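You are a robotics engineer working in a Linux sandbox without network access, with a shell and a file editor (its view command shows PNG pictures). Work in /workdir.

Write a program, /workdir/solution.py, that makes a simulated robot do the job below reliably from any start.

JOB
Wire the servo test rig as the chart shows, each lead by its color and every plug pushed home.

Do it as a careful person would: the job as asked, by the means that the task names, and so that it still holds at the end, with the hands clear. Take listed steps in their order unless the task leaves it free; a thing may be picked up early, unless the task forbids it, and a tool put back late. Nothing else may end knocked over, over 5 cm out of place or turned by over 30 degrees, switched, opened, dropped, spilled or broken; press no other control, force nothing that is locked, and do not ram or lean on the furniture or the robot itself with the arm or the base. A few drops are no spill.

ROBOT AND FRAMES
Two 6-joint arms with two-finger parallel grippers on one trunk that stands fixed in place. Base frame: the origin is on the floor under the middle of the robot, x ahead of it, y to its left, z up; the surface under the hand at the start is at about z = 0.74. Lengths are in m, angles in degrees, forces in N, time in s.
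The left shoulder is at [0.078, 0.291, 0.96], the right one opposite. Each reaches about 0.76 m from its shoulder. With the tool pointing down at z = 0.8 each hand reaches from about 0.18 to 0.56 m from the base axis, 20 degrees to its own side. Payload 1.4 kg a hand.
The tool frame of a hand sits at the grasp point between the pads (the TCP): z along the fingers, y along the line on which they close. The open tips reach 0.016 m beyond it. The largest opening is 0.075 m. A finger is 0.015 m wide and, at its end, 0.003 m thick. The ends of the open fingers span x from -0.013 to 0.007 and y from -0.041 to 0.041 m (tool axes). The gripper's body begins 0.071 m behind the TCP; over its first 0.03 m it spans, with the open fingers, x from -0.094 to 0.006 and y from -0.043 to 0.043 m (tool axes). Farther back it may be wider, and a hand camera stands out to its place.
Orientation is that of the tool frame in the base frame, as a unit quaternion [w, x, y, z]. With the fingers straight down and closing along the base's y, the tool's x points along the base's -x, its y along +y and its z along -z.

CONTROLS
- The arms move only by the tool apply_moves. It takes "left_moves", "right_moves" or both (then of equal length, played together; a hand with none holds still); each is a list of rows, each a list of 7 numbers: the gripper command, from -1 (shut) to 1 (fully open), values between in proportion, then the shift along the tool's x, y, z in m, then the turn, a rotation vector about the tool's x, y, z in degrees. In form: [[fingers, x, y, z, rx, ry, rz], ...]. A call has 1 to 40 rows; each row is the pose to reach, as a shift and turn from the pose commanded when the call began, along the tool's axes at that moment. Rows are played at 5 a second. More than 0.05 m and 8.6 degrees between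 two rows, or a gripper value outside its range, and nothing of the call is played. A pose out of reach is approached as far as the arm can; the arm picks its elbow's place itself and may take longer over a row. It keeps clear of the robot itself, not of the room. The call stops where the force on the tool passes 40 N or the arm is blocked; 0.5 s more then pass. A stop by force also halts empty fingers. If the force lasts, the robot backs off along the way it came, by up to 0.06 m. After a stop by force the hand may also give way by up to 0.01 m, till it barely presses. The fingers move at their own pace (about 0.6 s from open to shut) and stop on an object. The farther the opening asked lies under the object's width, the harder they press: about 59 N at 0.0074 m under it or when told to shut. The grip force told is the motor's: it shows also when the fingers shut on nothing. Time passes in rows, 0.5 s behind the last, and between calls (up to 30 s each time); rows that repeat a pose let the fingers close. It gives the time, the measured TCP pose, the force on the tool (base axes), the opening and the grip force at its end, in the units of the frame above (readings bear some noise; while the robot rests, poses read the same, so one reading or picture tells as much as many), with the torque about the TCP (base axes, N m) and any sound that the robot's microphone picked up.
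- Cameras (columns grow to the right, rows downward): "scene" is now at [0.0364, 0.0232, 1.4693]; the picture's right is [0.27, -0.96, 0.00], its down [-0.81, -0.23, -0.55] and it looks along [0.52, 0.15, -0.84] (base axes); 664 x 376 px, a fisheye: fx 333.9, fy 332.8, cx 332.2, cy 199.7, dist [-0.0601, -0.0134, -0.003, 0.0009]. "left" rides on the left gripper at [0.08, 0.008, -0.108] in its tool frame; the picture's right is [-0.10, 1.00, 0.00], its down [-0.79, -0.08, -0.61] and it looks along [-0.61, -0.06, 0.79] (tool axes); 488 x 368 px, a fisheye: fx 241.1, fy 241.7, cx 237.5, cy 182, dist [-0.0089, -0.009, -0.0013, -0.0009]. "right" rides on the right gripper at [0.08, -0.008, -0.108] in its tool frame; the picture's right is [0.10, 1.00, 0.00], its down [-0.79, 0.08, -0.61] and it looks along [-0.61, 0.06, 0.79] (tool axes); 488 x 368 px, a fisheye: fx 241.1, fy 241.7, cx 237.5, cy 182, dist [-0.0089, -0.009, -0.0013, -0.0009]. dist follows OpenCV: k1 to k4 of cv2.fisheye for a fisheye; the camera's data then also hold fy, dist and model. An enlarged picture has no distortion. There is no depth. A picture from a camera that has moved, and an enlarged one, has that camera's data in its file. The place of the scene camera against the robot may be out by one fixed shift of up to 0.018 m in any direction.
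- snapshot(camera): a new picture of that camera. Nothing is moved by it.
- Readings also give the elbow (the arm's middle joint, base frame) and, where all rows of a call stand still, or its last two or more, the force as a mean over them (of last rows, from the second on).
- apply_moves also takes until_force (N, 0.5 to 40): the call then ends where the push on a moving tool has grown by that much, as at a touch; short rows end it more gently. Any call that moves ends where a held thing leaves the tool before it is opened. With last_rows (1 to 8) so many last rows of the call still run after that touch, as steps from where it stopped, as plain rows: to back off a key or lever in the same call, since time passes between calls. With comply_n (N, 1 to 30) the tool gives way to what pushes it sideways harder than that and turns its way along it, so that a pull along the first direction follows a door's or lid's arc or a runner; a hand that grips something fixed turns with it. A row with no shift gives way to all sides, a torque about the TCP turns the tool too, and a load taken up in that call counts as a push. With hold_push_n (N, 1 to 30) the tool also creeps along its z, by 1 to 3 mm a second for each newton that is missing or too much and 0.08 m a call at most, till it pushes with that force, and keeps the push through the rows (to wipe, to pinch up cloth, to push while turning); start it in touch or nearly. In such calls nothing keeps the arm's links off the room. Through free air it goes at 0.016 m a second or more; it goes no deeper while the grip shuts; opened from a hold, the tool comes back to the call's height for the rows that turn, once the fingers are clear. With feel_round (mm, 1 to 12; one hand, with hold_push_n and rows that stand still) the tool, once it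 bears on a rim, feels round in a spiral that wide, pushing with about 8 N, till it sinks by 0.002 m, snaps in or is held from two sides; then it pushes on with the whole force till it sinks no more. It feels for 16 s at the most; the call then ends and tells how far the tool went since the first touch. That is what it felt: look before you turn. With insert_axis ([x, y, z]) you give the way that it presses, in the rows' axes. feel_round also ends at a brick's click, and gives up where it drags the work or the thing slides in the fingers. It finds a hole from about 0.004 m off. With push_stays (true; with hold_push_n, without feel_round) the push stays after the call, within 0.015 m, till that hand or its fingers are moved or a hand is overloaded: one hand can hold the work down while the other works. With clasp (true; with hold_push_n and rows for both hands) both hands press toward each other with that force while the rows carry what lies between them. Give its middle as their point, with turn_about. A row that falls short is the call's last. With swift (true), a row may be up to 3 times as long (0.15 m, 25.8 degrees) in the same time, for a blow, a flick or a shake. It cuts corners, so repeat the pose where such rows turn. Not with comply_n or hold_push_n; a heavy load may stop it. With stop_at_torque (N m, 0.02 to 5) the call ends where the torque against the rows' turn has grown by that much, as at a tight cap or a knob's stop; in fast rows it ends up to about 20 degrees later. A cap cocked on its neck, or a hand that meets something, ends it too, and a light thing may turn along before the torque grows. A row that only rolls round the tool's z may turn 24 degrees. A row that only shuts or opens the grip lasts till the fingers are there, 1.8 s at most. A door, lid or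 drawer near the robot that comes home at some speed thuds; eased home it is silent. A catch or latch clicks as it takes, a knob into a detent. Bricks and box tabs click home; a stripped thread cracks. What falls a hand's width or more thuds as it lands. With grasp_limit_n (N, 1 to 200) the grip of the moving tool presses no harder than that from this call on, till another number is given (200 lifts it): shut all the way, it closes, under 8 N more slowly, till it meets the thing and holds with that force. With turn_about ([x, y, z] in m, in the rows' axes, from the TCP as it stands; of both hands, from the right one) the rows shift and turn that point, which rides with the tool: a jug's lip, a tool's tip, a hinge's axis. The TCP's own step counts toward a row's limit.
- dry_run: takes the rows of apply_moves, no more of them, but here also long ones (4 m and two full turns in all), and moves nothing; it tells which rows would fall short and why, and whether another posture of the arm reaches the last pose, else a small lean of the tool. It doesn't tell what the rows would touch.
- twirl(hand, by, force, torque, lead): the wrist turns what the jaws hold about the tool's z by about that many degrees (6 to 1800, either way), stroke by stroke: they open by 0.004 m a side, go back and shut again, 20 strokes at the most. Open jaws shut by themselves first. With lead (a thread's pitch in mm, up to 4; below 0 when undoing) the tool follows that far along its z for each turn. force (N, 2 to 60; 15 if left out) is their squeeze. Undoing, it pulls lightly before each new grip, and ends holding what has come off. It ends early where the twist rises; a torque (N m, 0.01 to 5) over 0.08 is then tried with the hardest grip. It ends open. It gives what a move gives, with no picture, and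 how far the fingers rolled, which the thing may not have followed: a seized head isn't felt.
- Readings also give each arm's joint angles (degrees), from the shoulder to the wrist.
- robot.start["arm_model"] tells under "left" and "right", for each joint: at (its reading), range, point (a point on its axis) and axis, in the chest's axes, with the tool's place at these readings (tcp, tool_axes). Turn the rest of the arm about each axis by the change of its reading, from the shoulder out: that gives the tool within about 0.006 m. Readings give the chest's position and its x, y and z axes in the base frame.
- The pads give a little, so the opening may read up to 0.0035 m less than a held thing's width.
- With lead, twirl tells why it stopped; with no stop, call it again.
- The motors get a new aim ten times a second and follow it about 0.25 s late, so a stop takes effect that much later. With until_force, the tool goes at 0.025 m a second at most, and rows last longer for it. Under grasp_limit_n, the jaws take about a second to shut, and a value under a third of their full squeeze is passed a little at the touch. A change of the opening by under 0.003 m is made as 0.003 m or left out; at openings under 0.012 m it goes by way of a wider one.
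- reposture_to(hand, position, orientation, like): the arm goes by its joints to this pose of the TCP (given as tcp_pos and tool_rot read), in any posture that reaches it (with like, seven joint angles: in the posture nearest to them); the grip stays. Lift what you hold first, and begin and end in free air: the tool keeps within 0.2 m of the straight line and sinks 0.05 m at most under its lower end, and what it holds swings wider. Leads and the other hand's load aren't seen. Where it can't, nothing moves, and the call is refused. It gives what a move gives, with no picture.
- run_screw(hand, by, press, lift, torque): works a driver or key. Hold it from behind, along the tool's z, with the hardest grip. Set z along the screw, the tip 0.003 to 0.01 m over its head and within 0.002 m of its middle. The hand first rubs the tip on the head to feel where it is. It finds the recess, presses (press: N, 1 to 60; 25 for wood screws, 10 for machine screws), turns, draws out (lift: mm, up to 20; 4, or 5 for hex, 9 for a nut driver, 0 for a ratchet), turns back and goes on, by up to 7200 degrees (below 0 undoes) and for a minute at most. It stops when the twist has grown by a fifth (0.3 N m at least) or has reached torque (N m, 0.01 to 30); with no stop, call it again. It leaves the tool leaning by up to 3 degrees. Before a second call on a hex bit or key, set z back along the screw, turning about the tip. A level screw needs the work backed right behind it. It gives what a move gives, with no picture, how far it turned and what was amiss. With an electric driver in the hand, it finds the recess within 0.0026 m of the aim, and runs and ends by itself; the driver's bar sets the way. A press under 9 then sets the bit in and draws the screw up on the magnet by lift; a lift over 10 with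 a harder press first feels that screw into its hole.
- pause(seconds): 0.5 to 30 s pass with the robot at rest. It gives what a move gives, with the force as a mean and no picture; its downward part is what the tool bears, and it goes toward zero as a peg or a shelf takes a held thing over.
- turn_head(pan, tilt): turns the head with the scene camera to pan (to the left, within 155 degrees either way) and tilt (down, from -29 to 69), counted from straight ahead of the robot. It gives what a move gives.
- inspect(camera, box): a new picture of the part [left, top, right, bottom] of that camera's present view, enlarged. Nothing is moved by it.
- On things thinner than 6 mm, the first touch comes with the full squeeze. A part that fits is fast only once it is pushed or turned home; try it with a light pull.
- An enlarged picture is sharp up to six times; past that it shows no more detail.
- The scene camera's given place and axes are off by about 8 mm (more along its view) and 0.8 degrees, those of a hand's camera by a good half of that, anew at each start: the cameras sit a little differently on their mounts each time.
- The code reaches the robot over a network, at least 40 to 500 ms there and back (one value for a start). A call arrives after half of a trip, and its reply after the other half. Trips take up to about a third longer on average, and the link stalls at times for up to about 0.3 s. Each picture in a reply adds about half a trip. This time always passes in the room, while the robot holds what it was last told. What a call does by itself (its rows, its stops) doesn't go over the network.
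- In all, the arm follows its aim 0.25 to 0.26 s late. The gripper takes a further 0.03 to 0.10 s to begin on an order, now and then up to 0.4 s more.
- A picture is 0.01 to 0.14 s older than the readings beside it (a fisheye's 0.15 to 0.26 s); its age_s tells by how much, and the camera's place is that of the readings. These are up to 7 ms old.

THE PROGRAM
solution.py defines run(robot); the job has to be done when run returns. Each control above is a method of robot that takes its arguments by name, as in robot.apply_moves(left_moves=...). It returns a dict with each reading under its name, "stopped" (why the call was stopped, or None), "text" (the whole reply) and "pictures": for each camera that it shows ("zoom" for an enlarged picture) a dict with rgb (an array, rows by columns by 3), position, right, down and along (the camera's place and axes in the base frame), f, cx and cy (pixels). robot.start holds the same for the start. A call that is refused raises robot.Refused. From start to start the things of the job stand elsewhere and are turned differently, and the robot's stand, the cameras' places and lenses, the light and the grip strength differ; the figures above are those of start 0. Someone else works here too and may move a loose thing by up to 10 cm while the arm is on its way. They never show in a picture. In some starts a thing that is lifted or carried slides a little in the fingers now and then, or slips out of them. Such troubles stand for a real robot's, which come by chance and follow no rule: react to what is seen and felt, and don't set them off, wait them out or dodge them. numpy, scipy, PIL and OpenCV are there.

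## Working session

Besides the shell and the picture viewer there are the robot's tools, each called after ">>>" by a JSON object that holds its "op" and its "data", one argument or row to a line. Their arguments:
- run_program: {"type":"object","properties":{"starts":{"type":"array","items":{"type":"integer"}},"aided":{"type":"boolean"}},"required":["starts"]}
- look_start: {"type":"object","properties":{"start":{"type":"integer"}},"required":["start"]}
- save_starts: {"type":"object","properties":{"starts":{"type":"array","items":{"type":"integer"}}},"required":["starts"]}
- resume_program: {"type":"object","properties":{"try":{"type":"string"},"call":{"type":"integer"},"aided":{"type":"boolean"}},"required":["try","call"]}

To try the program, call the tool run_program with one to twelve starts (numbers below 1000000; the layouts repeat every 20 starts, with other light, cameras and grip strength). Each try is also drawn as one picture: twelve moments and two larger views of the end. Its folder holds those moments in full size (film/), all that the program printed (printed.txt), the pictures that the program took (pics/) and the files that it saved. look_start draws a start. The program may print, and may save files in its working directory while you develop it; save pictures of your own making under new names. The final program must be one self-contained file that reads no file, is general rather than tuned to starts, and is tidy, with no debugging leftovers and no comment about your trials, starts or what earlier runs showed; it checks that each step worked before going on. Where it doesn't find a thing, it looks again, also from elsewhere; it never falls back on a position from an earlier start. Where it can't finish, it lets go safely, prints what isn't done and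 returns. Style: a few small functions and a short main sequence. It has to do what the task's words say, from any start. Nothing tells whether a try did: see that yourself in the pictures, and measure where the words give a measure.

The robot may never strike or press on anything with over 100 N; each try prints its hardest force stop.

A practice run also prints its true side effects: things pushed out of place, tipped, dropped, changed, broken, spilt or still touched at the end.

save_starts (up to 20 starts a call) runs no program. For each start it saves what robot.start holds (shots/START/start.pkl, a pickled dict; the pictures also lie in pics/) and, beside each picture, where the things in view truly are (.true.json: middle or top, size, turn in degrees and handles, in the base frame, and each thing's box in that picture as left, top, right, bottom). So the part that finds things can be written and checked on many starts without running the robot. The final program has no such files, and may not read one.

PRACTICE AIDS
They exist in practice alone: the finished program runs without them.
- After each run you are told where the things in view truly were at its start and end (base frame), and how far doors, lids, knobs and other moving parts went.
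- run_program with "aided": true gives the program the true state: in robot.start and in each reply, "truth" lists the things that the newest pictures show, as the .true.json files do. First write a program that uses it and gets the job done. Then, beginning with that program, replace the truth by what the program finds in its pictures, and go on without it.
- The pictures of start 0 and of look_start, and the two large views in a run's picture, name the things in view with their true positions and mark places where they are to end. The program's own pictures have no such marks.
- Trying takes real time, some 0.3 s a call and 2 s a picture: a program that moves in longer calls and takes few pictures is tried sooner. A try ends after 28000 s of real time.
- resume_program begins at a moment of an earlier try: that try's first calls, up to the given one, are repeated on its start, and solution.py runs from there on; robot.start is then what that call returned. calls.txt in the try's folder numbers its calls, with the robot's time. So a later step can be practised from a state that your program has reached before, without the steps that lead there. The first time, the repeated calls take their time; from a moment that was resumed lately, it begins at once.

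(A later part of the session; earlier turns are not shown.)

```bash
cd /workdir && cat src/e_plug.py src/f_site.py
```

```text
# ---------------------------------------------------------------- finding plugs

# How things show against the table's colour; the last two shades are those of glaring light.
SHADES = [("table", (1, 1, 1), 0), ("red", (0.84, 0.36, 0.41), 0), ("white", (0.46, 0.55, 0.70), 0),
          ("blue", (0.19, 0.40, 0.89), 0), ("green", (0.30, 0.79, 0.53), 0),
          ("orange", (0.81, 0.54, 0.25), 0), ("orange", (0.85, 0.50, 0.13), 0),
          ("yellow", (0.64, 0.67, 0.34), 0), ("yellow", (0.73, 0.67, 0.12), 0),
          ("orange", (0.70, 0.585, 0.41), 2), ("yellow", (0.54, 0.69, 0.48), 2)]


def likeness(rgb, table, colour):
    """From 0 to 1, how much each pixel has a lead's colour."""
    relative = (rgb + 1) / table
    level = norm(relative, axis=-1)
    off = np.array([norm(relative / level[..., None] - hue / norm(hue), axis=-1) + np.maximum(least - level, 0)
                    for _, hue, least in SHADES])
    own = np.array([name == colour for name, _, _ in SHADES])
    margin = off[~own].min(0) - off[own].min(0)
    dimmest = 1.1 if colour == "white" else 0.2
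    return np.float32(np.clip(0.5 + margin / 0.12, 0, 1) * np.clip(2 * level / dimmest - 1.5, 0, 1))


def layers(view, colour):
    """What plugs are sought in: the likeness to their colour, then the picture with its shadows lifted."""
    rgb = cv2.GaussianBlur(view.rgb, (0, 0), 0.8)
    return np.dstack([likeness(rgb, view.table, colour), np.sqrt(rgb + 4)])


@cache
def plug_lines(colour):
    """A plug as rounded lines: the body's edges, then the sleeve. Gives points, directions, radii."""
    half = np.array([BODY_LENGTH, BODY_WIDTH[colour], BODY_HEIGHT]) / 2 - ROUNDING
    lines = []
    for axis, count in enumerate((6, 7, 4)):
        for signs in ((1, 1), (1, -1), (-1, 1), (-1, -1)):
            for share in np.linspace(-1, 1, 2 * count + 1)[1::2]:
                lines.append((np.insert(np.float64(signs), axis, share) * half, np.eye(3)[axis], ROUNDING))
    for share in (0.3, 0.5, 0.7, 0.85):
        point = np.array([-BODY_LENGTH / 2 - share * SLEEVE_LENGTH, 0, 0])
        radius = np.interp(share, (0, 1), SLEEVE_RADII)
        lines += [(point, np.eye(3)[0] * way, radius) for way in (1, -1)]
    return [np.array(column) for column in zip(*lines)]


def plug_outline(view, plug, colour):
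    """The lines that bound the plug in this view, with their outward normals, in the plug's frame."""
    point, along, radius = plug_lines(colour)
    eye = transform(inv(plug), view.camera[:3, 3])
    out = np.cross(along, point - eye)
    out /= norm(out, axis=1, keepdims=True)
    body = radius == ROUNDING
    out[body & ((out * point).sum(1) < 0)] *= -1
    bounds = (out @ point[body].T).max(1) < (out * point).sum(1) + 1e-6
    uv = view.project(plug, point + out * (radius[:, None] + 0.0005))
    cable = view.project(plug, [(-BODY_LENGTH / 2 - s, 0, 0) for s in np.linspace(0, 0.025, 11)])
    sleeve = norm(uv[:, None] - cable, axis=2).min(1) < 0.0045 * view.f / norm(eye)
    hull = cv2.convexHull(view.project(plug, point[body]).astype(np.float32))
    apart = np.array([-cv2.pointPolygonTest(hull, tuple(p), True) for p in uv]) > 0.0025 * view.f / norm(eye)
    keep = np.where(body, bounds & ~sleeve, apart)
    return point[keep], along[keep], radius[keep], out[keep]


def match_plug(view, image, colour, guesses, shifts, probe):
    """The best of these poses, each under all shifts, and how well its outline parts plug from ground."""
    best = (guesses[0], -1)
    for guess in guesses:
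        point, _, radius, out = plug_outline(view, guess, colour)
        rim = point + out * radius[:, None]
        pairs = transform(guess, np.r_[rim - probe * out, rim + probe * out]) + shifts[:, None]
        contrast = np.nan_to_num(np.subtract(*np.split(view.sample(image, np.eye(4), pairs), 2, axis=1)))
        parted = 0.6 * contrast[..., 0] + 0.4 * np.tanh(norm(contrast[..., 1:], axis=2) / 2)
        score = np.average(parted, axis=1, weights=1 + (radius != ROUNDING))
        if score.max() > best[1]:
            best = (step(*shifts[score.argmax()]) @ guess, score.max())
    return best


def fit_plug(view, image, colour, plug, prior, doubt, reaches=(0.0015, 0.001, 0.0007)):
    """The plug's pose that fits the edges round this one, and the share of its outline that shows.
    doubt: how far it may lie from the prior pose, along and about the prior's axes."""
    spread, eye = np.array(doubt), view.camera[:3, 3]

    def misses(x):
        back = inv(prior @ step(*x))
        normal = np.cross(along, transform(back, found) - transform(back, eye))
        normal *= np.sign((normal * out).sum(1, keepdims=True)) / norm(normal, axis=1, keepdims=True)
        return ((transform(back, eye) - point) * normal).sum(1) - radius

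    x = as_step(inv(prior) @ plug)
    for reach in reaches:
        point, along, radius, out = plug_outline(view, plug, colour)
        across = np.arange(-reach - 0.001, reach + 0.00101, 0.0001)
        points = point[:, None] + out[:, None] * (radius[:, None] + across)[..., None]
        strip = points[:, :, None] + along[:, None, None] * np.linspace(-0.001, 0.001, 5)[:, None]
        like = np.nan_to_num(view.sample(image, plug, strip)[..., 0]).mean(2)
        light = np.nan_to_num(view.sample(view.rgb, plug, strip)).mean(2)
        slope = norm(gaussian_filter1d(light, 2.5, axis=1, order=1), axis=2)[:, 10:-10]
        level = gaussian_filter1d(norm(light, axis=2), 6, axis=1)[:, 10:-10] + 10
        edge = slope / level * np.maximum(like[:, 3:-17] - like[:, 17:-3] + 0.4, 0)
        peak = edge.argmax(1)
        seen = (edge.max(1) > 0.005) & (peak > 0) & (peak < edge.shape[1] - 1)
        peak = (slope * (abs(np.arange(slope.shape[1]) - peak[:, None]) <= 4)).argmax(1)
        found = transform(plug, points[np.arange(len(peak)), peak + 10][seen])
        point, along, radius, out = point[seen], along[seen], radius[seen], out[seen]
        x = minimised(lambda v: softened(np.r_[misses(v) * 4 / reach, v / spread]), x, spread)
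        plug = prior @ step(*x)
    view.dev = dict(found=found, miss=misses(x), x=x, radius=radius, point=point, out=out)  # DEV
    return plug, (abs(misses(x)) < reach / 2).sum() / len(seen)


def rough_plug(view, image, colour, plug, reach, turn):
    """The plug moved along the table, and turned by so many degrees at most, to where it matches best."""
    guesses = [step(*plug[:3, 3], rz=a) @ step(*-plug[:3, 3]) @ plug for a in np.radians(np.arange(-turn, turn + 1, 6))]
    shifts = lattice(step(rz=heading(plug)), (reach, reach, 0), reach / 15)
    return match_plug(view, image, colour, guesses, shifts, reach / 15 + 0.0005)[0]


def fine_plug(view, image, colour, rough, slants, slack):
    """The fit to the best of these rolls and pitches of a rough pose, and its merit from 0 to 1."""
    guesses = [rough @ step(rz=turn) @ step(ry=pitch) @ step(rx=roll)
               for roll, pitch in np.radians(list(slants)) for turn in (-0.06, 0, 0.06)]
    shifts = lattice(step(rz=heading(rough)), (0.004, 0.003, 0.003), 0.001)
    guess, score = match_plug(view, image, colour, guesses, shifts, 0.001)
    prior = pose(guess[:3, :3], (*guess[:2, 3], rough[2, 3]))
    plug, share = fit_plug(view, image, colour, guess, prior, (0.005, 0.005, 0.002, slack, slack, 0.05))
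    dev_plug(view, colour, plug, 'find%.2f' % slack, score, share)  # DEV
    return (score + share) / 2 - slack - 20 * max(rough[2, 3] - plug[2, 3] - 0.004, 0), plug


def crossed(view, colour, plug):
    """Whether another lead's cable shows on this plug and runs on beside it."""
    x, y = grid(np.arange(-0.022, 0.0131, 0.0005), (-0.011, 0.011, -0.002, 0, 0.002))
    top = np.nan_to_num(view.sample(view.rgb, plug, np.dstack([x, y, 0 * x + BODY_HEIGHT / 2])))
    shares = [likeness(top, view.table, other).mean(0) for other in CHART if other != colour]
    return any(min(share[:2].max(), share[2:].mean()) > 0.06 for share in shares)


def find_plug(view, colour, plug, wary):
    """The pose of a plug near this one, seen from above. It may lie aslant on a cable, or on its side.
    wary, from 0 to 1: how plainly it has to lie free."""
    image = layers(view, colour)
    rough = rough_plug(view, image, colour, plug, 0.03, 24)
    rolls = range(-45, 46, 15) if BODY_WIDTH[colour] == BODY_HEIGHT else range(-75, 91, 15)
    merit, plug = max(fine_plug(view, image, colour, rough, [(0, 0)], 0.02),
                      fine_plug(view, image, colour, step(z=0.002) @ rough, product(rolls, range(-14, 15, 7)), 0.1),
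                      key=lambda fit: fit[0])
    dev_plug(view, colour, plug, 'chosen', merit, 0)  # DEV
    if merit < 0.52:
        raise Setback(f"the {colour} plug is not where it was")
    if merit < 0.52 + 0.2 * wary or wary and crossed(view, colour, plug):
        raise DeadEnd(f"something lies on the {colour} plug")
    return plug


def refind_plug(view, colour, plug, height):
    """The pose of a plug that was found here just now, seen from close by."""
    image = layers(view, colour)
    rough = rough_plug(view, image, colour, step(z=height - plug[2, 3]) @ plug, 0.008, 6)
    merit, plug = fine_plug(view, image, colour, rough, [(0, 0)], 0.02)
    if merit < 0.35:
        raise Setback(f"the {colour} plug has moved")
    return plug


def held_edges(view, colour, plug, rise):
    """How sharp a held plug's front and rear outlines are, if they lie so far above this pose's."""
    def edge(way, columns):
        corner = way * np.array([BODY_LENGTH / 2 - ROUNDING, 0, BODY_HEIGHT / 2 - ROUNDING])
        x, _, z = transform(inv(plug), view.camera[:3, 3]) - corner
        up = np.array([z, 0, -x]) / np.hypot(x, z)
        points = corner + (way * ROUNDING + rise)[:, None, None] * up + np.outer(columns, (0, 1, 0))
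        light = np.nan_to_num(view.sample(view.rgb, plug, points)).mean(1)
        like = np.nan_to_num(view.sample(likeness(view.rgb, view.table, colour), plug, points)).mean(1)
        sharp = norm(gaussian_filter1d(light, 2, axis=0, order=1), axis=1) / (norm(light, axis=1) + 30)
        return sharp, -way * gaussian_filter1d(like, 5 if way > 0 else 8, order=1)

    sharp, coloured = edge(1, np.linspace(-0.004, 0.004, 17))
    front = np.maximum(sharp - gaussian_filter1d(sharp, 10), 0) * (0.3 + 25 * np.maximum(coloured, 0))
    if PIN_LENGTH[colour] > 0.01:                # the tip of a long pin shows just above the body's edge
        front *= 0.3 + 2 * maximum_filter(np.roll(front, -13), 7) / front.max()
    beside = BODY_WIDTH[colour] / 2 - np.linspace(0.002, 0.0035, 7)
    rear = [np.multiply(*edge(-1, columns)) for columns in (beside, -beside)]
    return np.maximum([front, 20 * np.max(rear, axis=0)], 0.001)


def nodding(angle):
    """A plug's turn about its rear lower edge, the pin going down."""
    heel = step(-BODY_LENGTH / 2, 0, -BODY_HEIGHT / 2)
    return heel @ step(ry=angle) @ inv(heel)


def find_hold(views, colour, hold):
    """The tool's pose in the frame of the plug that it holds. The plug's edges are those that all views share."""
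    rise = np.arange(-0.009, 0.009, 0.0001)
    edges = np.prod([held_edges(view, colour, view.tool @ inv(hold), rise) for view in views], axis=0)
    front, rear = rise[np.argmax(edges * np.exp(-(rise / 0.006) ** 2), axis=1)]
    x, _, z = (hold @ inv(views[0].tool) @ views[0].camera)[:3, 3]
    slide = step(*np.array([z, 0, -x]) * rear / np.hypot(x, z)) @ nodding((rear - front) / 0.023)
    for view in views: view.dev = dict(found=[]); dev_plug(view, colour, view.tool @ inv(hold) @ slide, 'hold', front * 1000, rear * 1000)  # DEV
    return inv(slide) @ hold


# ---------------------------------------------------------------- the workplace

Plug = namedtuple("Plug", "colour pose score")
HAND_POINTS = [(x, y * side, z) for side in (1, -1) for x, y, z in (
    (-0.004, 0, 0.016), (-0.004, 0.02, 0.016), (0.007, 0.025, -0.015), (-0.04, 0.03, -0.025),
    (-0.094, 0.043, -0.071), (0.006, 0.06, -0.071), (0.1, 0.03, -0.1))]


class Site:
    """The arms, the rig, and what the latest survey showed of the table."""
    MAP_X, MAP_Y = grid(np.arange(-0.31, -0.02, 0.002), np.arange(-0.62, 0.62, 0.002))
    MAP = np.dstack([MAP_X, MAP_Y, 0 * MAP_X + LYING_Z - SOCKET_Z])

    def __init__(self, robot):
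        self.robot, self.arms = robot, [Arm(robot, "left"), Arm(robot, "right")]
        self.seated, self.wired, self.loose = set(), set(), []
        self.setbacks, self.resets, self.failures, self.begun = Counter(), Counter(), [], None
        for arm in self.arms:
            arm.park()
        for pan, tilt, least in ((8, 60, 95), (20, 56, 90), (-4, 56, 85), (8, 60, 60)):
            robot.turn_head(pan=pan, tilt=tilt)
            picture = robot.inspect(camera="scene", box=[140, 50, 520, 320])["pictures"]["zoom"]
            view = View(picture, camera_pose(picture), None)
            dev_view(None, view)  # DEV
            seen, count = locate_rig(view)
            if count >= least:
                break
        else:
            raise Setback("the rig does not show")
        self.table = table_colour([view], seen)
        self.rig = calibrate(self.arms, step(*seen[:2, 3], SOCKET_Z, rz=heading(seen)))
        self.camera = self.rig @ inv(seen) @ view.camera
        DEV['rig'] = self.rig  # DEV

    @property
    def undone(self):
        """The sockets whose plugs were not both heard to snap home and seen there."""
        return sorted(set(COLOUR_OF) - (self.wired & self.seated))

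    def forget(self, colour):
        """A lead has been laid out anew, so what failed with it before tells nothing now."""
        self.failures = [plug for plug in self.failures if plug.colour != colour]

    def local(self, place):
        """x and y in the rig's frame."""
        return (inv(self.rig) @ place)[:2, 3]

    def home(self, socket):
        """The pose of a plug that is home in this socket."""
        return self.rig @ step(-BODY_LENGTH / 2, SOCKET_Y[socket])

    def clears(self, tool):
        """Whether the hand keeps off the devices and the seated plugs at this pose."""
        x, y, z = transform(inv(self.rig) @ tool, HAND_POINTS).T
        on_plug = any(np.any((x > -0.058) & (abs(y - SOCKET_Y[socket]) < 0.014) & (z < 0.01)) for socket in self.seated)
        return np.all((x < -0.004) | (z > DEVICE_TOP)) and not on_plug

    @contextmanager
    def using(self, arm):
        """Whatever comes of the work, the arm ends empty and parked."""
        try:
            yield
        finally:
            let_go(self, arm)

    def scene_views(self):
        middles = transform(self.rig, [(-0.15, y, -0.03) for y in (0.4, 0, -0.4)])
        return [View(zoom(self.robot, "scene", self.camera, middle, 17), self.camera, self.table) for middle in middles]

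    def hand_views(self):
        views = []
        for arm, side in zip(self.arms, (1, -1)):
            for y in (0.58, 0.35, 0.12):
                goal = step(0.38, side * y, 0.9) @ leaning(20)
                with suppress(Setback):
                    arm.move(goal)
                views.append(arm.look(goal[:3, 3] - (0, 0, 0.16), 40))
            arm.park()
        return views

    def survey(self, views):
        """Find the plugs that sit in their sockets and the loose ones."""
        self.seated, self.loose, self.distance = set(), [], {}
        for view in views:  # DEV
            if not hasattr(view, 'n'): dev_view(None, view)  # DEV
        for colour, sockets in CHART.items():
            images = [(view, layers(view, colour)) for view in views]
            claims = [(plug.score, plug) for plug in self.find_lead(images, colour)]
            claims += [(self.seat(images, socket), socket) for socket in sockets]
            dev_print('  ', colour, 'seats', DEV.pop('seats'), [(round(p.score, 2), *(self.local(p.pose) * 1000).round().astype(int).tolist(), round(np.degrees(heading(p.pose)))) for _, p in claims[:-2]])  # DEV
            for score, claim in sorted(claims, key=lambda claim: -claim[0])[:2]:        # a lead has two ends
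                if isinstance(claim, Plug):
                    self.loose.append(claim)
                elif score > 0.5:
                    self.seated.add(claim)
        for arm in self.arms:
            arm.heard.clear()

    def seat(self, images, socket):
        """How sure it is that a plug sits in this socket. If one was heard to pop out, see whether it was this."""
        shifts = lattice(self.rig, (0.008, 0.004, 0), 0.001) - 0.006 * self.rig[:3, 0]
        place, score = max((match_plug(view, image, COLOUR_OF[socket], [self.home(socket)], shifts, 0.0018)
                            for view, image in images), key=lambda match: match[1])
        DEV.setdefault('seats', []).append((round(float(score), 2), round(self.local(place)[0] * 1000 + 15)))  # DEV
        stands_out = score < 0.45 or self.local(place)[0] < -BODY_LENGTH / 2 - 0.0035
        if stands_out and any("pop" in arm.heard for arm in self.arms):
            self.wired.discard(socket)
        return score + (0.4 if socket in self.wired and score > 0.45 else -0.1)

    def find_lead(self, images, colour):
        """Note how far every place on the table is from this lead; gives its plugs there, the clearest first."""
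        found, plugs, lead = [], [], np.zeros(self.MAP_X.shape, bool)
        for view, image in images:
            top = np.nan_to_num(view.sample(image, self.rig, self.MAP)[..., 0])
            lead |= cv2.blur(top, (2, 2)) > 0.55
            blob = cv2.GaussianBlur(top, (0, 0), 2.5)
            peaks = np.argwhere((blob == maximum_filter(blob, 7)) & (blob > 0.5))
            for row, col in sorted(peaks, key=lambda peak: -blob[tuple(peak)])[:5]:
                found.append(self.plug_at(view, image, colour, self.MAP[row, col]))
        self.distance[colour] = distance_transform_edt(~lead) * 0.002
        for plug in sorted(found, key=lambda plug: -plug.score):
            new = all(apart(plug.pose, other.pose) > 0.015 for other in plugs)
            ends = [self.local(plug.pose @ step(x=way * BODY_LENGTH / 2))[0] for way in (1, -1)]
            if new and plug.score > 0.6 and TABLE_EDGE < np.mean(ends) and max(ends) < 0:
                plugs.append(plug)
        return plugs

    def plug_at(self, view, image, colour, point):
        guesses = [self.rig @ step(*point, rz=turn) for turn in np.radians(np.arange(0, 360, 15))]
        guess, _ = match_plug(view, image, colour, guesses, lattice(self.rig, (0.009, 0.009, 0), 0.003), 0.003)
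        guesses = [guess @ step(rz=turn + flip) for turn in np.radians(np.arange(-12, 13, 4)) for flip in (0, np.pi)]
        guess, score = match_plug(view, image, colour, guesses, lattice(self.rig, (0.005, 0.005, 0), 0.001), 0.0018)
        return Plug(colour, guess, float(score))

    def room(self, place, colours):
        """How far a plug here would lie from the leads of these colours."""
        x, y, _ = transform(inv(self.rig) @ place, [(along, 0, 0) for along in (-0.012, 0, 0.012)]).T
        cell = [np.clip(np.int32((value - axis[0]) / 0.002), 0, len(axis) - 1)
                for value, axis in ((x, self.MAP_X[:, 0]), (y, self.MAP_Y[0]))]
        return min(self.distance[colour][tuple(cell)].min() for colour in colours)
```

```bash
cd /workdir && cat src/c_view.py src/d_cal.py
```

```text
# ---------------------------------------------------------------- pictures

def camera_pose(picture):
    axes = np.transpose([picture["right"], picture["down"], picture["along"]])
    return pose(Rotation.from_matrix(axes).as_matrix(), picture["position"])


class View:
    """An enlarged (undistorted) picture with its camera's pose."""

    def __init__(self, picture, camera, table):
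        self.rgb = picture["rgb"].astype(np.float32)
        self.f, self.centre = picture["f"], np.array([picture["cx"], picture["cy"]])
        self.camera, self.table = camera, table

    def project(self, frame, points):
        p = transform(inv(self.camera) @ frame, points)
        return p[..., :2] / np.maximum(p[..., 2:], 1e-3) * self.f + self.centre

    def sample(self, image, frame, points):
        """The image's values at these points; NaN outside of it."""
        uv = self.project(frame, points).reshape(len(points), -1, 2).astype(np.float32)
        values = cv2.remap(image, uv, None, cv2.INTER_LINEAR, borderValue=(np.nan,) * 4)
        return values.reshape(points.shape[:-1] + image.shape[2:])

    def outline(self, frame, solids):
        """How much of each pixel these convex solids cover."""
        mask = np.zeros(self.rgb.shape[:2], np.uint8)
        for corners in solids:
            hull = cv2.convexHull((self.project(frame, corners) * 16).clip(-1e6, 1e6).astype(np.int32))
            cv2.fillConvexPoly(mask, hull, 1, cv2.LINE_8, 4)
        return mask


def zoom(robot, name, camera, point, half_angle):
    """An enlarged picture round a point, from a camera with this pose."""
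    lens = robot.start["pictures"][name]
    x, y, z = transform(inv(camera), point)
    ray = np.array([x, y]) * np.arctan2(np.hypot(x, y), z) / np.hypot(x, y)
    middle, half = ray * lens["f"] + (lens["cx"], lens["cy"]), np.radians(half_angle) * lens["f"]
    size = np.array(lens["rgb"].shape[1::-1])
    middle = np.clip(middle, half, size - half)
    return robot.inspect(camera=name, box=[int(v) for v in (*middle - half, *middle + half)])["pictures"]["zoom"]


def table_colour(views, rig):
    x, y = grid(np.arange(-0.28, -0.04, 0.004), np.arange(-0.5, 0.5, 0.004))
    points = np.dstack([x, y, 0 * x + TABLE_Z - SOCKET_Z])
    return np.nanpercentile([view.sample(view.rgb, rig, points) for view in views], 60, axis=(0, 1, 2))


def finger_solids(width):
    """Both fingers as convex pieces in the tool's frame."""
    rings = [[(x, y, z) for x in (front, FINGER_BACK) for y in (width / 2, width / 2 + thick)]
             for z, front, thick in FINGER]
    return [np.array(a + b) * (1, side, 1) for a, b in zip(rings, rings[1:]) for side in (1, -1)]


# ---------------------------------------------------------------- finding the rig

def rig_edges():
    """Short pieces of the plates' and holes' outlines: middle, way from light to dark, half length, socket."""
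    pieces = []
    for socket, (y, hole) in enumerate(zip(SOCKET_Y, HOLES)):
        for axis in (0, 1):
            along, half = np.eye(3)[2 - axis], PLATE[1 - axis] / 2 - 0.001
            for out in (np.eye(3)[1 + axis], -np.eye(3)[1 + axis]):
                pieces += [((0, y, 0) + out * PLATE[axis] + along * s, out, half, socket) for s in (-half, half)]
                pieces.append(((0, y, 0) + out * hole[axis], -out,
                               0.0007 if hole == BARREL else hole[1 - axis] - 0.001, socket))
    return [np.array(column) for column in zip(*pieces)]


EDGES = rig_edges()


def match_plates(view, rig, guesses, reach, hidden=None):
    """Slide the pattern of plates over the picture; gives the best of the guesses, shifted to fit."""
    n = int(reach * 1000)
    z, y = grid(np.arange(-14 - n, 15 + n) / 1000, np.arange(-360 - n, 361 + n) / 1000)
    pattern = np.zeros(y.shape, np.float32)
    for middle, hole in zip(SOCKET_Y, HOLES):
        for (w, h), value in ((np.add(PLATE, 0.003), -1), (PLATE, 1), (hole, -1)):
            pattern[(abs(y - middle) < w) & (abs(z) < h)] = value
    pattern[pattern > 0] = (pattern < 0).sum() / (pattern > 0).sum()
    light = np.log(view.rgb.min(2) + 12)
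    if hidden is not None:
        light[hidden > 0] = np.nan
    best = (-np.inf, rig)
    for guess in guesses:
        front = view.sample(light, rig @ guess, np.dstack([0 * y, y, z]))
        known = np.isfinite(front).astype(np.float32)
        front = np.nan_to_num(front)
        front = np.clip(front - cv2.blur(front, (15, 15)) / (cv2.blur(known, (15, 15)) + 1e-3), -0.25, 0.25)
        score = cv2.matchTemplate(front * known, pattern[n:-n, n:-n], cv2.TM_CCORR)
        _, top, _, (col, row) = cv2.minMaxLoc(score)
        if top > best[0]:
            best = (top, rig @ guess @ step(0, (col - n) / 1000, (row - n) / 1000))
    return best[1]


def find_edges(view, rig, reach, hidden):
    """For each piece of outline: whether it shows, and how far off it lies."""
    middle, out, half, socket = EDGES
    across = np.arange(-reach - 0.0006, reach + 0.00061, 0.0001)
    along = np.cross(out, (1, 0, 0))[:, None] * half[:, None, None] * np.linspace(-1, 1, 9)[:, None]
    points = (middle[:, None] + out[:, None] * across[:, None])[:, :, None] + along[:, None]
    rgb = view.sample(view.rgb, rig, points)
    light = np.where(np.isin(socket, (STOP_IN, STOP_OUT))[:, None, None], rgb[..., 2], rgb[..., 0])
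    seen = np.isfinite(light).all((1, 2))
    if hidden is not None:
        seen &= view.sample(hidden.astype(np.float32), rig, points[:, len(across) // 2]).sum(1) == 0
    light = np.nan_to_num(light)
    fall = -7.5 * gaussian_filter1d(light, 3, axis=1, order=1) / (light.max((1, 2), keepdims=True) + 12)
    fall = np.sort(fall, axis=2)[:, :, :7].mean(2)
    peak = fall[:, 6:-6].argmax(1) + 6
    before, top, after = (fall[np.arange(len(fall)), peak + k] for k in (-1, 0, 1))
    offset = across[peak] + 0.00005 * (before - after) / np.minimum(before - 2 * top + after, -1e-9)
    return seen & (top > 0.03) & (top >= before) & (top >= after), offset


def fit_rig(view, rig, doubt, reaches, hidden=None):
    """The rig's pose that fits the plates' edges, and the number of edges that agree with it.
    doubt: how far off the given pose may be, in metres and radians."""
    middle, out = EDGES[:2]
    pivot = step(y=np.clip((inv(rig) @ view.camera)[1, 3], -0.34, 0.34))
    spread = np.r_[np.repeat(doubt, 3), 0.0002]

    def moved(x):
        return rig @ pivot @ step(*x[:6]) @ inv(pivot)

    def misses(x):
        back = inv(moved(x))
        eye = transform(back, view.camera[:3, 3])
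        rays = transform(back, found) - eye
        return ((eye - rays * eye[0] / rays[:, :1] - middle[seen]) * out[seen]).sum(1) - x[6]

    x = np.zeros(7)
    for reach in reaches:
        seen, offset = find_edges(view, moved(x), reach, hidden)
        found = transform(moved(x), (middle + out * offset[:, None])[seen])
        x = minimised(lambda v: softened(np.r_[misses(v) * 5 / reach, v / spread]), x, spread)
    dev_print('   rig fit', view.n, (abs(misses(x)) < reach / 3).sum(), seen.sum(), 'med %.3f bias %.2f' % (np.median([*abs(misses(x)), 0]) * 1000, x[6] * 1000), x[:6] * U)  # DEV
    return moved(x), int((abs(misses(x)) < reach / 3).sum())


def sight_rig(view, rig, reach, hidden, least):
    """The rig's pose in a hand camera's view, sought so far round the given one; None if too few edges show."""
    pivot = step(y=(inv(rig) @ view.camera)[1, 3])
    guesses = [pivot @ step(x=x, rx=roll) @ inv(pivot)
               for x in np.arange(-reach, reach + 0.001, 0.005) for roll in np.linspace(-3, 3, 7) * reach]
    rig = match_plates(view, rig, guesses, reach + 0.005, hidden)
    rig, count = fit_rig(view, rig, (reach / 2, 2 * reach), (0.004, 0.003, 0.002, 0.001, 0.001), hidden)
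    return rig if count >= least else None


def locate_rig(view):
    """The rig's pose in the scene camera's view, starting from the blue motor controller; and how many edges agree."""
    x, y = grid(np.arange(0.4, 0.75, 0.002), np.arange(-0.35, 0.55, 0.002))
    top = np.nan_to_num(view.sample(view.rgb, np.eye(4), np.dstack([x, y, 0 * x + SOCKET_Z + 0.025])))
    blue = np.float32((top[..., 2] > 1.5 * top[..., 0] + 5) & (top[..., 2] > 1.15 * top[..., 1]))
    _, _, _, (col, row) = cv2.minMaxLoc(cv2.GaussianBlur(cv2.blur(blue, (80, 35)), (0, 0), 3))
    rig = step(x[row, col] - 0.025, y[row, col] - SOCKET_Y[MOTOR_SENSOR], SOCKET_Z)
    for shares, turns in ((np.arange(-0.08, 0.081, 0.008), np.arange(-10, 10.1, 0.5)),
                          (np.arange(-0.03, 0.031, 0.003), np.arange(-2, 2.1, 0.25))):
        ray = inv(rig)[:3, :3] @ (rig[:3, 3] - view.camera[:3, 3])
        guesses = [step(*ray * share, rz=turn) for share in shares for turn in np.radians(turns)]
        rig = match_plates(view, rig, guesses, 0.035)
        rig, count = fit_rig(view, rig, (0.02, 0.015), (0.005, 0.004, 0.003, 0.002))
    return rig, count


# ---------------------------------------------------------------- calibration

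def find_fingertips(arm, views):
    """Correct the camera's place on the hand by where the ends of the two dark fingers show."""
    (z0, front0, thick0), (z1, front1, thick1) = FINGER[:2]
    corners = np.array([(FINGER_BACK, thick1, z1), (FINGER_BACK, thick0, z0), (FINGER_BACK, 0, z0),
                        (front0, 0, z0), (front1, 0, z1)]) + (0, views[0].width / 2, 0)
    rim, out = [], []
    for side, k, share in product((1, -1), range(4), np.linspace(0.15, 0.85, 6)):
        a, b = corners[k:k + 2] * (1, side, 1)
        rim.append(a + share * (b - a))
        normal = side * np.cross(rim[-1] - arm.mount[:3, 3], b - a)
        out.append(normal / norm(normal))
    lights = [np.log(cv2.GaussianBlur(view.rgb[..., 0], (0, 0), 0.8) + 8) for view in views]
    shift = np.zeros(3)
    for reach, pitch, probe in ((0.02, 0.0015, 0.001), (0.003, 0.0005, 0.0005), (0.001, 0.0002, 0.0003)):
        shifts = shift + lattice(np.eye(4), (reach,) * 3, pitch)
        pairs = np.r_[rim + probe * np.array(out), rim - probe * np.array(out)] - shifts[:, None]
        contrast = np.mean([np.subtract(*np.split(view.sample(light, view.tool, pairs), 2, axis=1)).clip(-0.2, 0.6)
                            for view, light in zip(views, lights)], axis=0)
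        shift = shifts[np.nan_to_num(contrast).mean(1).argmax()]
    dev_print('   mount shift', shift * 1000, np.nanmax(contrast.mean(1)))  # DEV
    arm.mount = step(*shift) @ arm.mount


def learn_errors(arms, sightings, rig):
    """The joints' zero errors and the rig's pose that explain all sightings of the rig."""
    def unpack(x):
        return step(x[0], x[1], SOCKET_Z, rz=x[2]), dict(zip(arms, x[3:].reshape(-1, 6)))

    def misses(x):
        place, zero = unpack(x)
        out = [x[3:] / np.tile(np.radians([0.7, 0.7, 0.7, 2.5, 2.5, 2.5]), len(arms))]
        for arm, q, seen in sightings:
            pivot = step(y=inv(seen)[1, 3])
            camera = arm.forward(q + zero[arm])[0] @ arm.mount
            out.append(as_step(inv(place @ pivot) @ camera @ seen @ pivot) / np.repeat([0.001, 0.01], 3))
        return np.concatenate(out)

    first = np.r_[rig[:2, 3], heading(rig), np.concatenate([arm.zero_error for arm in arms])]
    result = least_squares(misses, first, loss="soft_l1", max_nfev=20)
    rig, zero = unpack(result.x)
    for arm in arms:
        arm.zero_error = zero[arm]
    if len(sightings) > 6: dev_print('   learnt', rig[:3, 3] * 1000, np.degrees(heading(rig)), np.degrees(result.x[3:]).round(1), '\n', result.fun[6 * len(arms):].reshape(-1, 6).round(1))  # DEV
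    return rig


def calibrate(arms, rig):
    """Let each hand look at the rig from several sides; gives the rig's pose as the arms find it."""
    sightings = []
    for arm, side in zip(arms, (1, -1)):
        views, inner, outer = [], side * 0.06, np.clip(rig[1, 3] + side * 0.25, -0.3, 0.4)
        for x, y, z, turn, lean in ((-0.12, outer, 0.06, 0, 25), (-0.13, outer, 0.05, 0.4, 15),
                                    (-0.13, outer, 0.05, -0.4, 15), (-0.19, inner, 0.08, 0, 18),
                                    (-0.12, inner, 0.05, 0, 28)):
            goal = step(rig[0, 3] + x, y, SOCKET_Z + z, rz=turn) @ leaning(lean)
            with suppress(Setback):
                arm.move(*([] if views else [step(z=0.08) @ goal]), goal)
            views.append(arm.look(arm.tool[:3, 3], 36))
        with suppress(Setback):
            arm.move(step(z=0.08) @ goal)
        arm.park()
        find_fingertips(arm, views)
        for view in views:
            view.camera = arm.forward(view.q + arm.zero_error)[0] @ arm.mount
            view.tool = view.camera @ inv(arm.mount)
            hidden = cv2.dilate(view.outline(view.tool, finger_solids(view.width)), np.ones((7, 7)))
            seen = sight_rig(view, rig, 0.02 if arm.zero_error.any() else 0.04, hidden, 12)
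            if seen is not None:
                sightings.append((arm, view.q, inv(view.camera) @ seen))
                rig = learn_errors(arms, sightings, rig)
        arm.table = table_colour(views, rig)
    return rig
```

```bash
cd /workdir && cat lg.sh; grep -n "force" runs/027_start29/log.txt | head; ./lg.sh 027_start29 50 | head -60 | cut -c1-220
```

```text
#!/bin/bash
# lg.sh run [first view]: one line per step
grep -hE "^(STEP|WIRE|TRANSFER|PRESS|SHAKE|SETBACK|END)" runs/$1/log.txt | awk '/^STEP/{printf "\nv%s ", $5; next} {sub(/\(the readings.*/,""); printf "%s; ", substr($0,1,95)}' | sed 's/  */ /g; s/\[ /[/g; s/\.\]/]/g; s/\. / /g; s/SETBACK [a-z]* /!! /; s/the [a-z]* plug //; s/bearing /b/; s/TRANSFER/T/; s/WIRE/W/; s/-> />/' | awk -v f=${2:-0} 'substr($1,2)+0>=f' | sed "s/the fingers do not get round.*/no fit/; s/does not sit right in the fingers/width/; s/something lies on/covered/; s/ left / l /; s/ right / r /; s/\\.[0-9][0-9]* / /g" | cut -c1-110; echo
228:   !! right 569.9 ['stopped in row 2 (right hand): the force on the tool passed its limit at 40 N (the readings are from after the stop); the commanded pose is now the measured one']
229:SETBACK yellow stopped in row 2 (right hand): the force on the tool passed its limit at 40 N (the readings are from after the stop); the commanded pose is now the measured one
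v56 W yellow [-114 34] >11 r b14 0.06; !! no fit
v63 W yellow [-114 34] >11 r b14 0.06; !! stopped in row 2 (right hand): the force on the tool passed its limi
v69 T yellow [-106 51] >[-95 -340] -28 l 0 0.06; 
v75 W yellow [-99 -338] >11 r b14 0; 
v89 W yellow [-90 -243] >10 r b23 0; !! has slid in the fingers; 
v98 W yellow [-97 -257] >10 r b23 0; 
v111 T blue [-177 360] >[-95 500] 0 l 1 0; 
v117 T blue [-137 302] >[-95 420] 0 l 0 0; 
v123 W red [-117 248] >0 l b24 0; 
v137 W red [-89 197] >1 l b16 0; 
v151 W orange [-111 12] >2 l b10 -0.12; 
v164 !! no hand can move the orange plug; 
v167 PRESS orange 2 left; 
v184 W orange [-128 137] >4 l b-12 0; 
v197 W blue [-96 415] >7 l b-31 0.12; 
v213 W blue [-113 13] >6 l b-23 0; 
v226 T white [-98 -419] >[-125 20] 0 r 0 -0.12; 
v232 W white [-119 5] >3 l b-1 -0.12; 
v245 W white [-120 20] >5 l b-18 0; 
v260 END t 1857.5; 
```

```bash
cd /workdir && for s in 21 23 51; do echo == $s; grep -n -B6 -A3 "force" runs/027_start$s/log.txt | cut -c1-230 | head -24; done
```

```text
== 21
607-   find0.10 #193 orange score 0.82 share 1.00 [385.78 -47.65 753.55] [-2.67  2.46] 34.3
608-   chosen #193 orange score 0.89 share 0.00 [386.03 -47.54 752.84] [-2.1   0.19] 34.6
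609-   find0.02 #194 orange score 0.81 share 1.00 [388.26 -46.37 753.09] [-1.18  0.16] 35.0
610-   pick miss 0 [-3.95  2.81  2.03  0.63 -0.11 -0.68]
611-   find0.02 #195 orange score 0.87 share 1.00 [388.32 -46.23 753.39] [-1.09  0.13] 35.0
612-   pick miss 1 [-1.53 -0.47 -0.36  0.12 -0.06 -0.04]
613:   !! left 1516.6 ['stopped in row 3 (left hand): the force on the tool passed its limit at 40 N (the readings are from after the stop); the commanded pose is now the measured one']
614:SETBACK orange stopped in row 3 (left hand): the force on the tool passed its limit at 40 N (the readings are from after the stop); the commanded pose is now the measured one
615-STEP t 1523.5 view 196 wired [0, 1, 8, 9, 10, 11]
616-   red seats [(0.97, -1), (0.95, -1)] []
617-   orange seats [(0.17, 2), (0.17, 2)] [(0.78, -127, -36, 37), (0.73, -107, -132, 146), (0.63, -154, -72, 115)]
== 23
524-   find0.10 #159 orange score 0.85 share 0.71 [388.15 626.91 751.68] [ -3.66 -13.1 ] -7.3
525-   chosen #159 orange score 0.76 share 0.00 [388.7  627.   752.22] [ 0.64 -0.31] -6.4
526-   find0.02 #160 orange score 0.53 share 0.69 [395.66 628.31 750.34] [ 0.91 -0.45] -5.5
527-   pick miss 0 [-7.38 -4.15  7.16 -0.36  0.29 -0.53]
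528-   find0.02 #161 orange score 0.47 share 0.53 [394.27 629.01 751.52] [1.33 0.72] -0.9
529-   pick miss 1 [ 1.48 -0.69 -0.68  0.28 -1.52 -4.39]
530:   !! left 1296.7 ['stopped in row 2 (left hand): the force on the tool passed its limit at 40 N (the readings are from after the stop); the commanded pose is now the measured one']
531:SETBACK orange stopped in row 2 (left hand): the force on the tool passed its limit at 40 N (the readings are from after the stop); the commanded pose is now the measured one
532-STEP t 1302.7 view 162 wired [0, 1, 6, 7, 8, 9]
533-   red seats [(0.97, -1), (0.95, -1)] []
534-   orange seats [(0.18, 1), (0.18, 2)] [(0.73, -99, 475, -16), (0.64, -144, 472, 78)]
== 51
525-   find0.10 #167 yellow score 0.72 share 0.84 [403.77 244.87 748.21] [ -0.54 -16.02] -29.8
526-   chosen #167 yellow score 0.78 share 0.00 [404.23 244.77 749.03] [-0.82 -0.51] -30.9
527-   find0.02 #168 yellow score 0.48 share 0.83 [402.45 247.19 747.24] [-0.72 -1.03] -30.7
528-   pick miss 0 [-9.94 -6.63 -3.46 -0.38  2.25  0.03]
529-   find0.02 #169 yellow score 0.63 share 0.90 [405.92 245.71 746.04] [0.02 0.18] -30.3
530-   pick miss 4 [ 0.55  0.73  6.96  0.43 -2.77 -0.2 ]
531:   !! left 1308.0 ['stopped in row 8 (left hand): the force on the tool passed its limit at 40 N (the readings are from after the stop); the commanded pose is now the measured one']
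532-   find0.02 #170 yellow score 0.59 share 0.83 [407.42 245.01 747.01] [-0.1   0.35] -30.1
533-   pick miss 6 [-3.51 -1.45 -2.89 -0.3   0.28 -0.64]
534-   find0.02 #171 yellow score 0.62 share 0.66 [407.18 244.68 746.61] [-0.71  0.46] -33.5
```

```bash
cd /workdir && sed -n 190,232p runs/027_start29/log.txt | cut -c1-200; grep -n "learnt" -A10 runs/027_start29/log.txt | tail -12 | cut -c1-200
```

```text
   truth [507. -14. 776.] 0.0 90 believed [499.48  -6.57 776.84]
   rig fit 55 15 16 med 0.021 bias 0.13 [ 0.72 -0.18  0.44 -0.07 -0.01 -0.01]
   rig fit 55 15 16 med 0.033 bias 0.14 [ 0.65 -0.14 -0.56  0.71 -0.1  -0.21]
   tip [13.09 -0.21  0.05]
   RESULT right green 8 26 True aim [-0.46 -0.49] end [ 1.09 -0.21  0.05]
STEP t 459.3 view 56 wired [8, 9]
   red seats [(0.16, 2), (0.19, 1)] [(0.96, -117, 248, 19), (0.95, -97, 183, 19)]
   orange seats [(0.17, 2), (0.18, 1)] [(0.8, -66, 13, -8), (0.68, -97, 8, -30)]
   white seats [(0.25, -7), (0.31, 2)] [(0.95, -98, -419, 0), (0.94, -94, -497, -11)]
   blue seats [(0.19, -11), (0.18, 2)] [(0.95, -168, 292, 11), (0.93, -177, 360, 11)]
   green seats [(0.96, -2), (0.94, -2)] []
   yellow seats [(0.18, 2), (0.19, 2)] [(0.87, -114, 34, 11), (0.86, -127, 100, 11)]
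WIRE yellow [-114.   34.] -> 11 right bearing 14 0.06
   find0.02 #59 yellow score 0.83 share 1.00 [391.87 192.64 752.15] [ 0.66 -0.76] 11.4
   find0.10 #59 yellow score 0.92 share 0.70 [395.19 194.17 748.61] [ 13.28 -10.18] 11.7
   chosen #59 yellow score 0.90 share 0.00 [391.87 192.64 752.15] [ 0.66 -0.76] 11.4
   find0.02 #60 yellow score 0.65 share 0.94 [390.88 192.   751.15] [ 0.8  -0.77] 10.8
   pick miss 0 [ 1.56  2.56  9.82  0.77 -0.33  0.85]
   find0.02 #61 yellow score 0.60 share 0.83 [392.93 190.71 750.66] [ 1.08 -0.62] 10.9
   pick miss 4 [-1.71 -1.86  5.19 -1.86 -1.27 -0.07]
   find0.02 #62 yellow score 0.60 share 1.00 [393.31 191.13 749.12] [ 1.18 -1.55] 10.5
   pick miss 8 [1.24 0.68 5.77 0.16 0.54 0.4 ]
SETBACK yellow the fingers do not get round the yellow plug
STEP t 529.2 view 63 wired [8, 9]
   red seats [(0.16, 2), (0.19, 1)] [(0.96, -117, 248, 19), (0.94, -97, 183, 19)]
   orange seats [(0.17, 2), (0.18, 2)] [(0.91, -98, 1, -15), (0.6, -146, 4, -173)]
   white seats [(0.25, -7), (0.31, 2)] [(0.95, -98, -419, 0), (0.94, -94, -497, -11)]
   blue seats [(0.19, -11), (0.19, 2)] [(0.95, -168, 292, 11), (0.93, -177, 360, 11)]
   green seats [(0.96, -2), (0.94, -1)] []
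   yellow seats [(0.19, 2), (0.19, 2)] [(0.89, -114, 34, 11), (0.87, -127, 100, 11)]
WIRE yellow [-114.   34.] -> 11 right bearing 14 0.06
   find0.02 #66 yellow score 0.80 share 1.00 [392.11 192.6  751.8 ] [ 0.6  -1.32] 11.4
   find0.10 #66 yellow score 0.92 share 0.74 [395.05 193.96 748.48] [ 12.09 -11.16] 11.7
   chosen #66 yellow score 0.88 share 0.00 [392.11 192.6  751.8 ] [ 0.6  -1.32] 11.4
   find0.02 #67 yellow score 0.59 share 1.00 [391.19 192.1  750.34] [ 0.37 -1.07] 10.4
   pick miss 0 [-1.25 -1.28 -2.02  0.56  1.22  0.8 ]
   find0.02 #68 yellow score 0.55 share 0.90 [391.91 191.58 750.06] [ 0.42 -1.4 ] 9.7
   pick miss 3 [-1.69  0.62 -1.47 -0.21  0.43  0.82]
   !! right 569.9 ['stopped in row 2 (right hand): the force on the tool passed its limit at 40 N (the readings are from after the stop); the commanded pose is now the measured one']
SETBACK yellow stopped in row 2 (right hand): the force on the tool passed its limit at 40 N (the readings are from after the stop); the commanded pose is now the measured one
STEP t 576.8 view 69 wired [8, 9]
   red seats [(0.17, 2), (0.19, 1)] [(0.96, -117, 248, 19), (0.95, -97, 183, 19)]
   orange seats [(0.16, 2), (0.18, 1)] [(0.97, -99, -26, -45), (0.93, -101, 19, -30), (0.67, -197, 3, 38)]
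41-   rig fit 10 63 68 med 0.061 bias 0.26 [ 1.08  0.39 -0.67 -0.03 -0.44 -0.22]
42:   learnt [511.2 153.7 776. ] 0.25865810877061024 [ 1.   0.2 -0.4  3.   4.1 -0.5  0.8 -0.2  0.2  1.  -1.  -3.5] 
43- [[ 0.2 -0.4  0.1 -0.2 -0.7 -0.7]
44- [ 0.2  0.3 -0.4  0.6 -1.5  0.7]
45- [-0.4 -0.1 -0.2 -0.2  0.2 -0.4]
46- [-1.1 -0.5  0.  -0.1  0.3 -0.2]
47- [ 1.2  1.8  0.3 -0.1 -0.   0.3]
48- [-0.3  1.7 -0.3  0.1  0.4  0.2]
49- [-0.1 -0.9 -0.8  0.   0.8  0. ]
50- [ 0.5 -0.8 -0.1 -0.5 -0.1 -0.2]
51- [-1.   1.9  1.3  0.2  0.   0.5]
52- [ 0.8 -0.8  0.2 -0.  -0.6 -0.3]]
```

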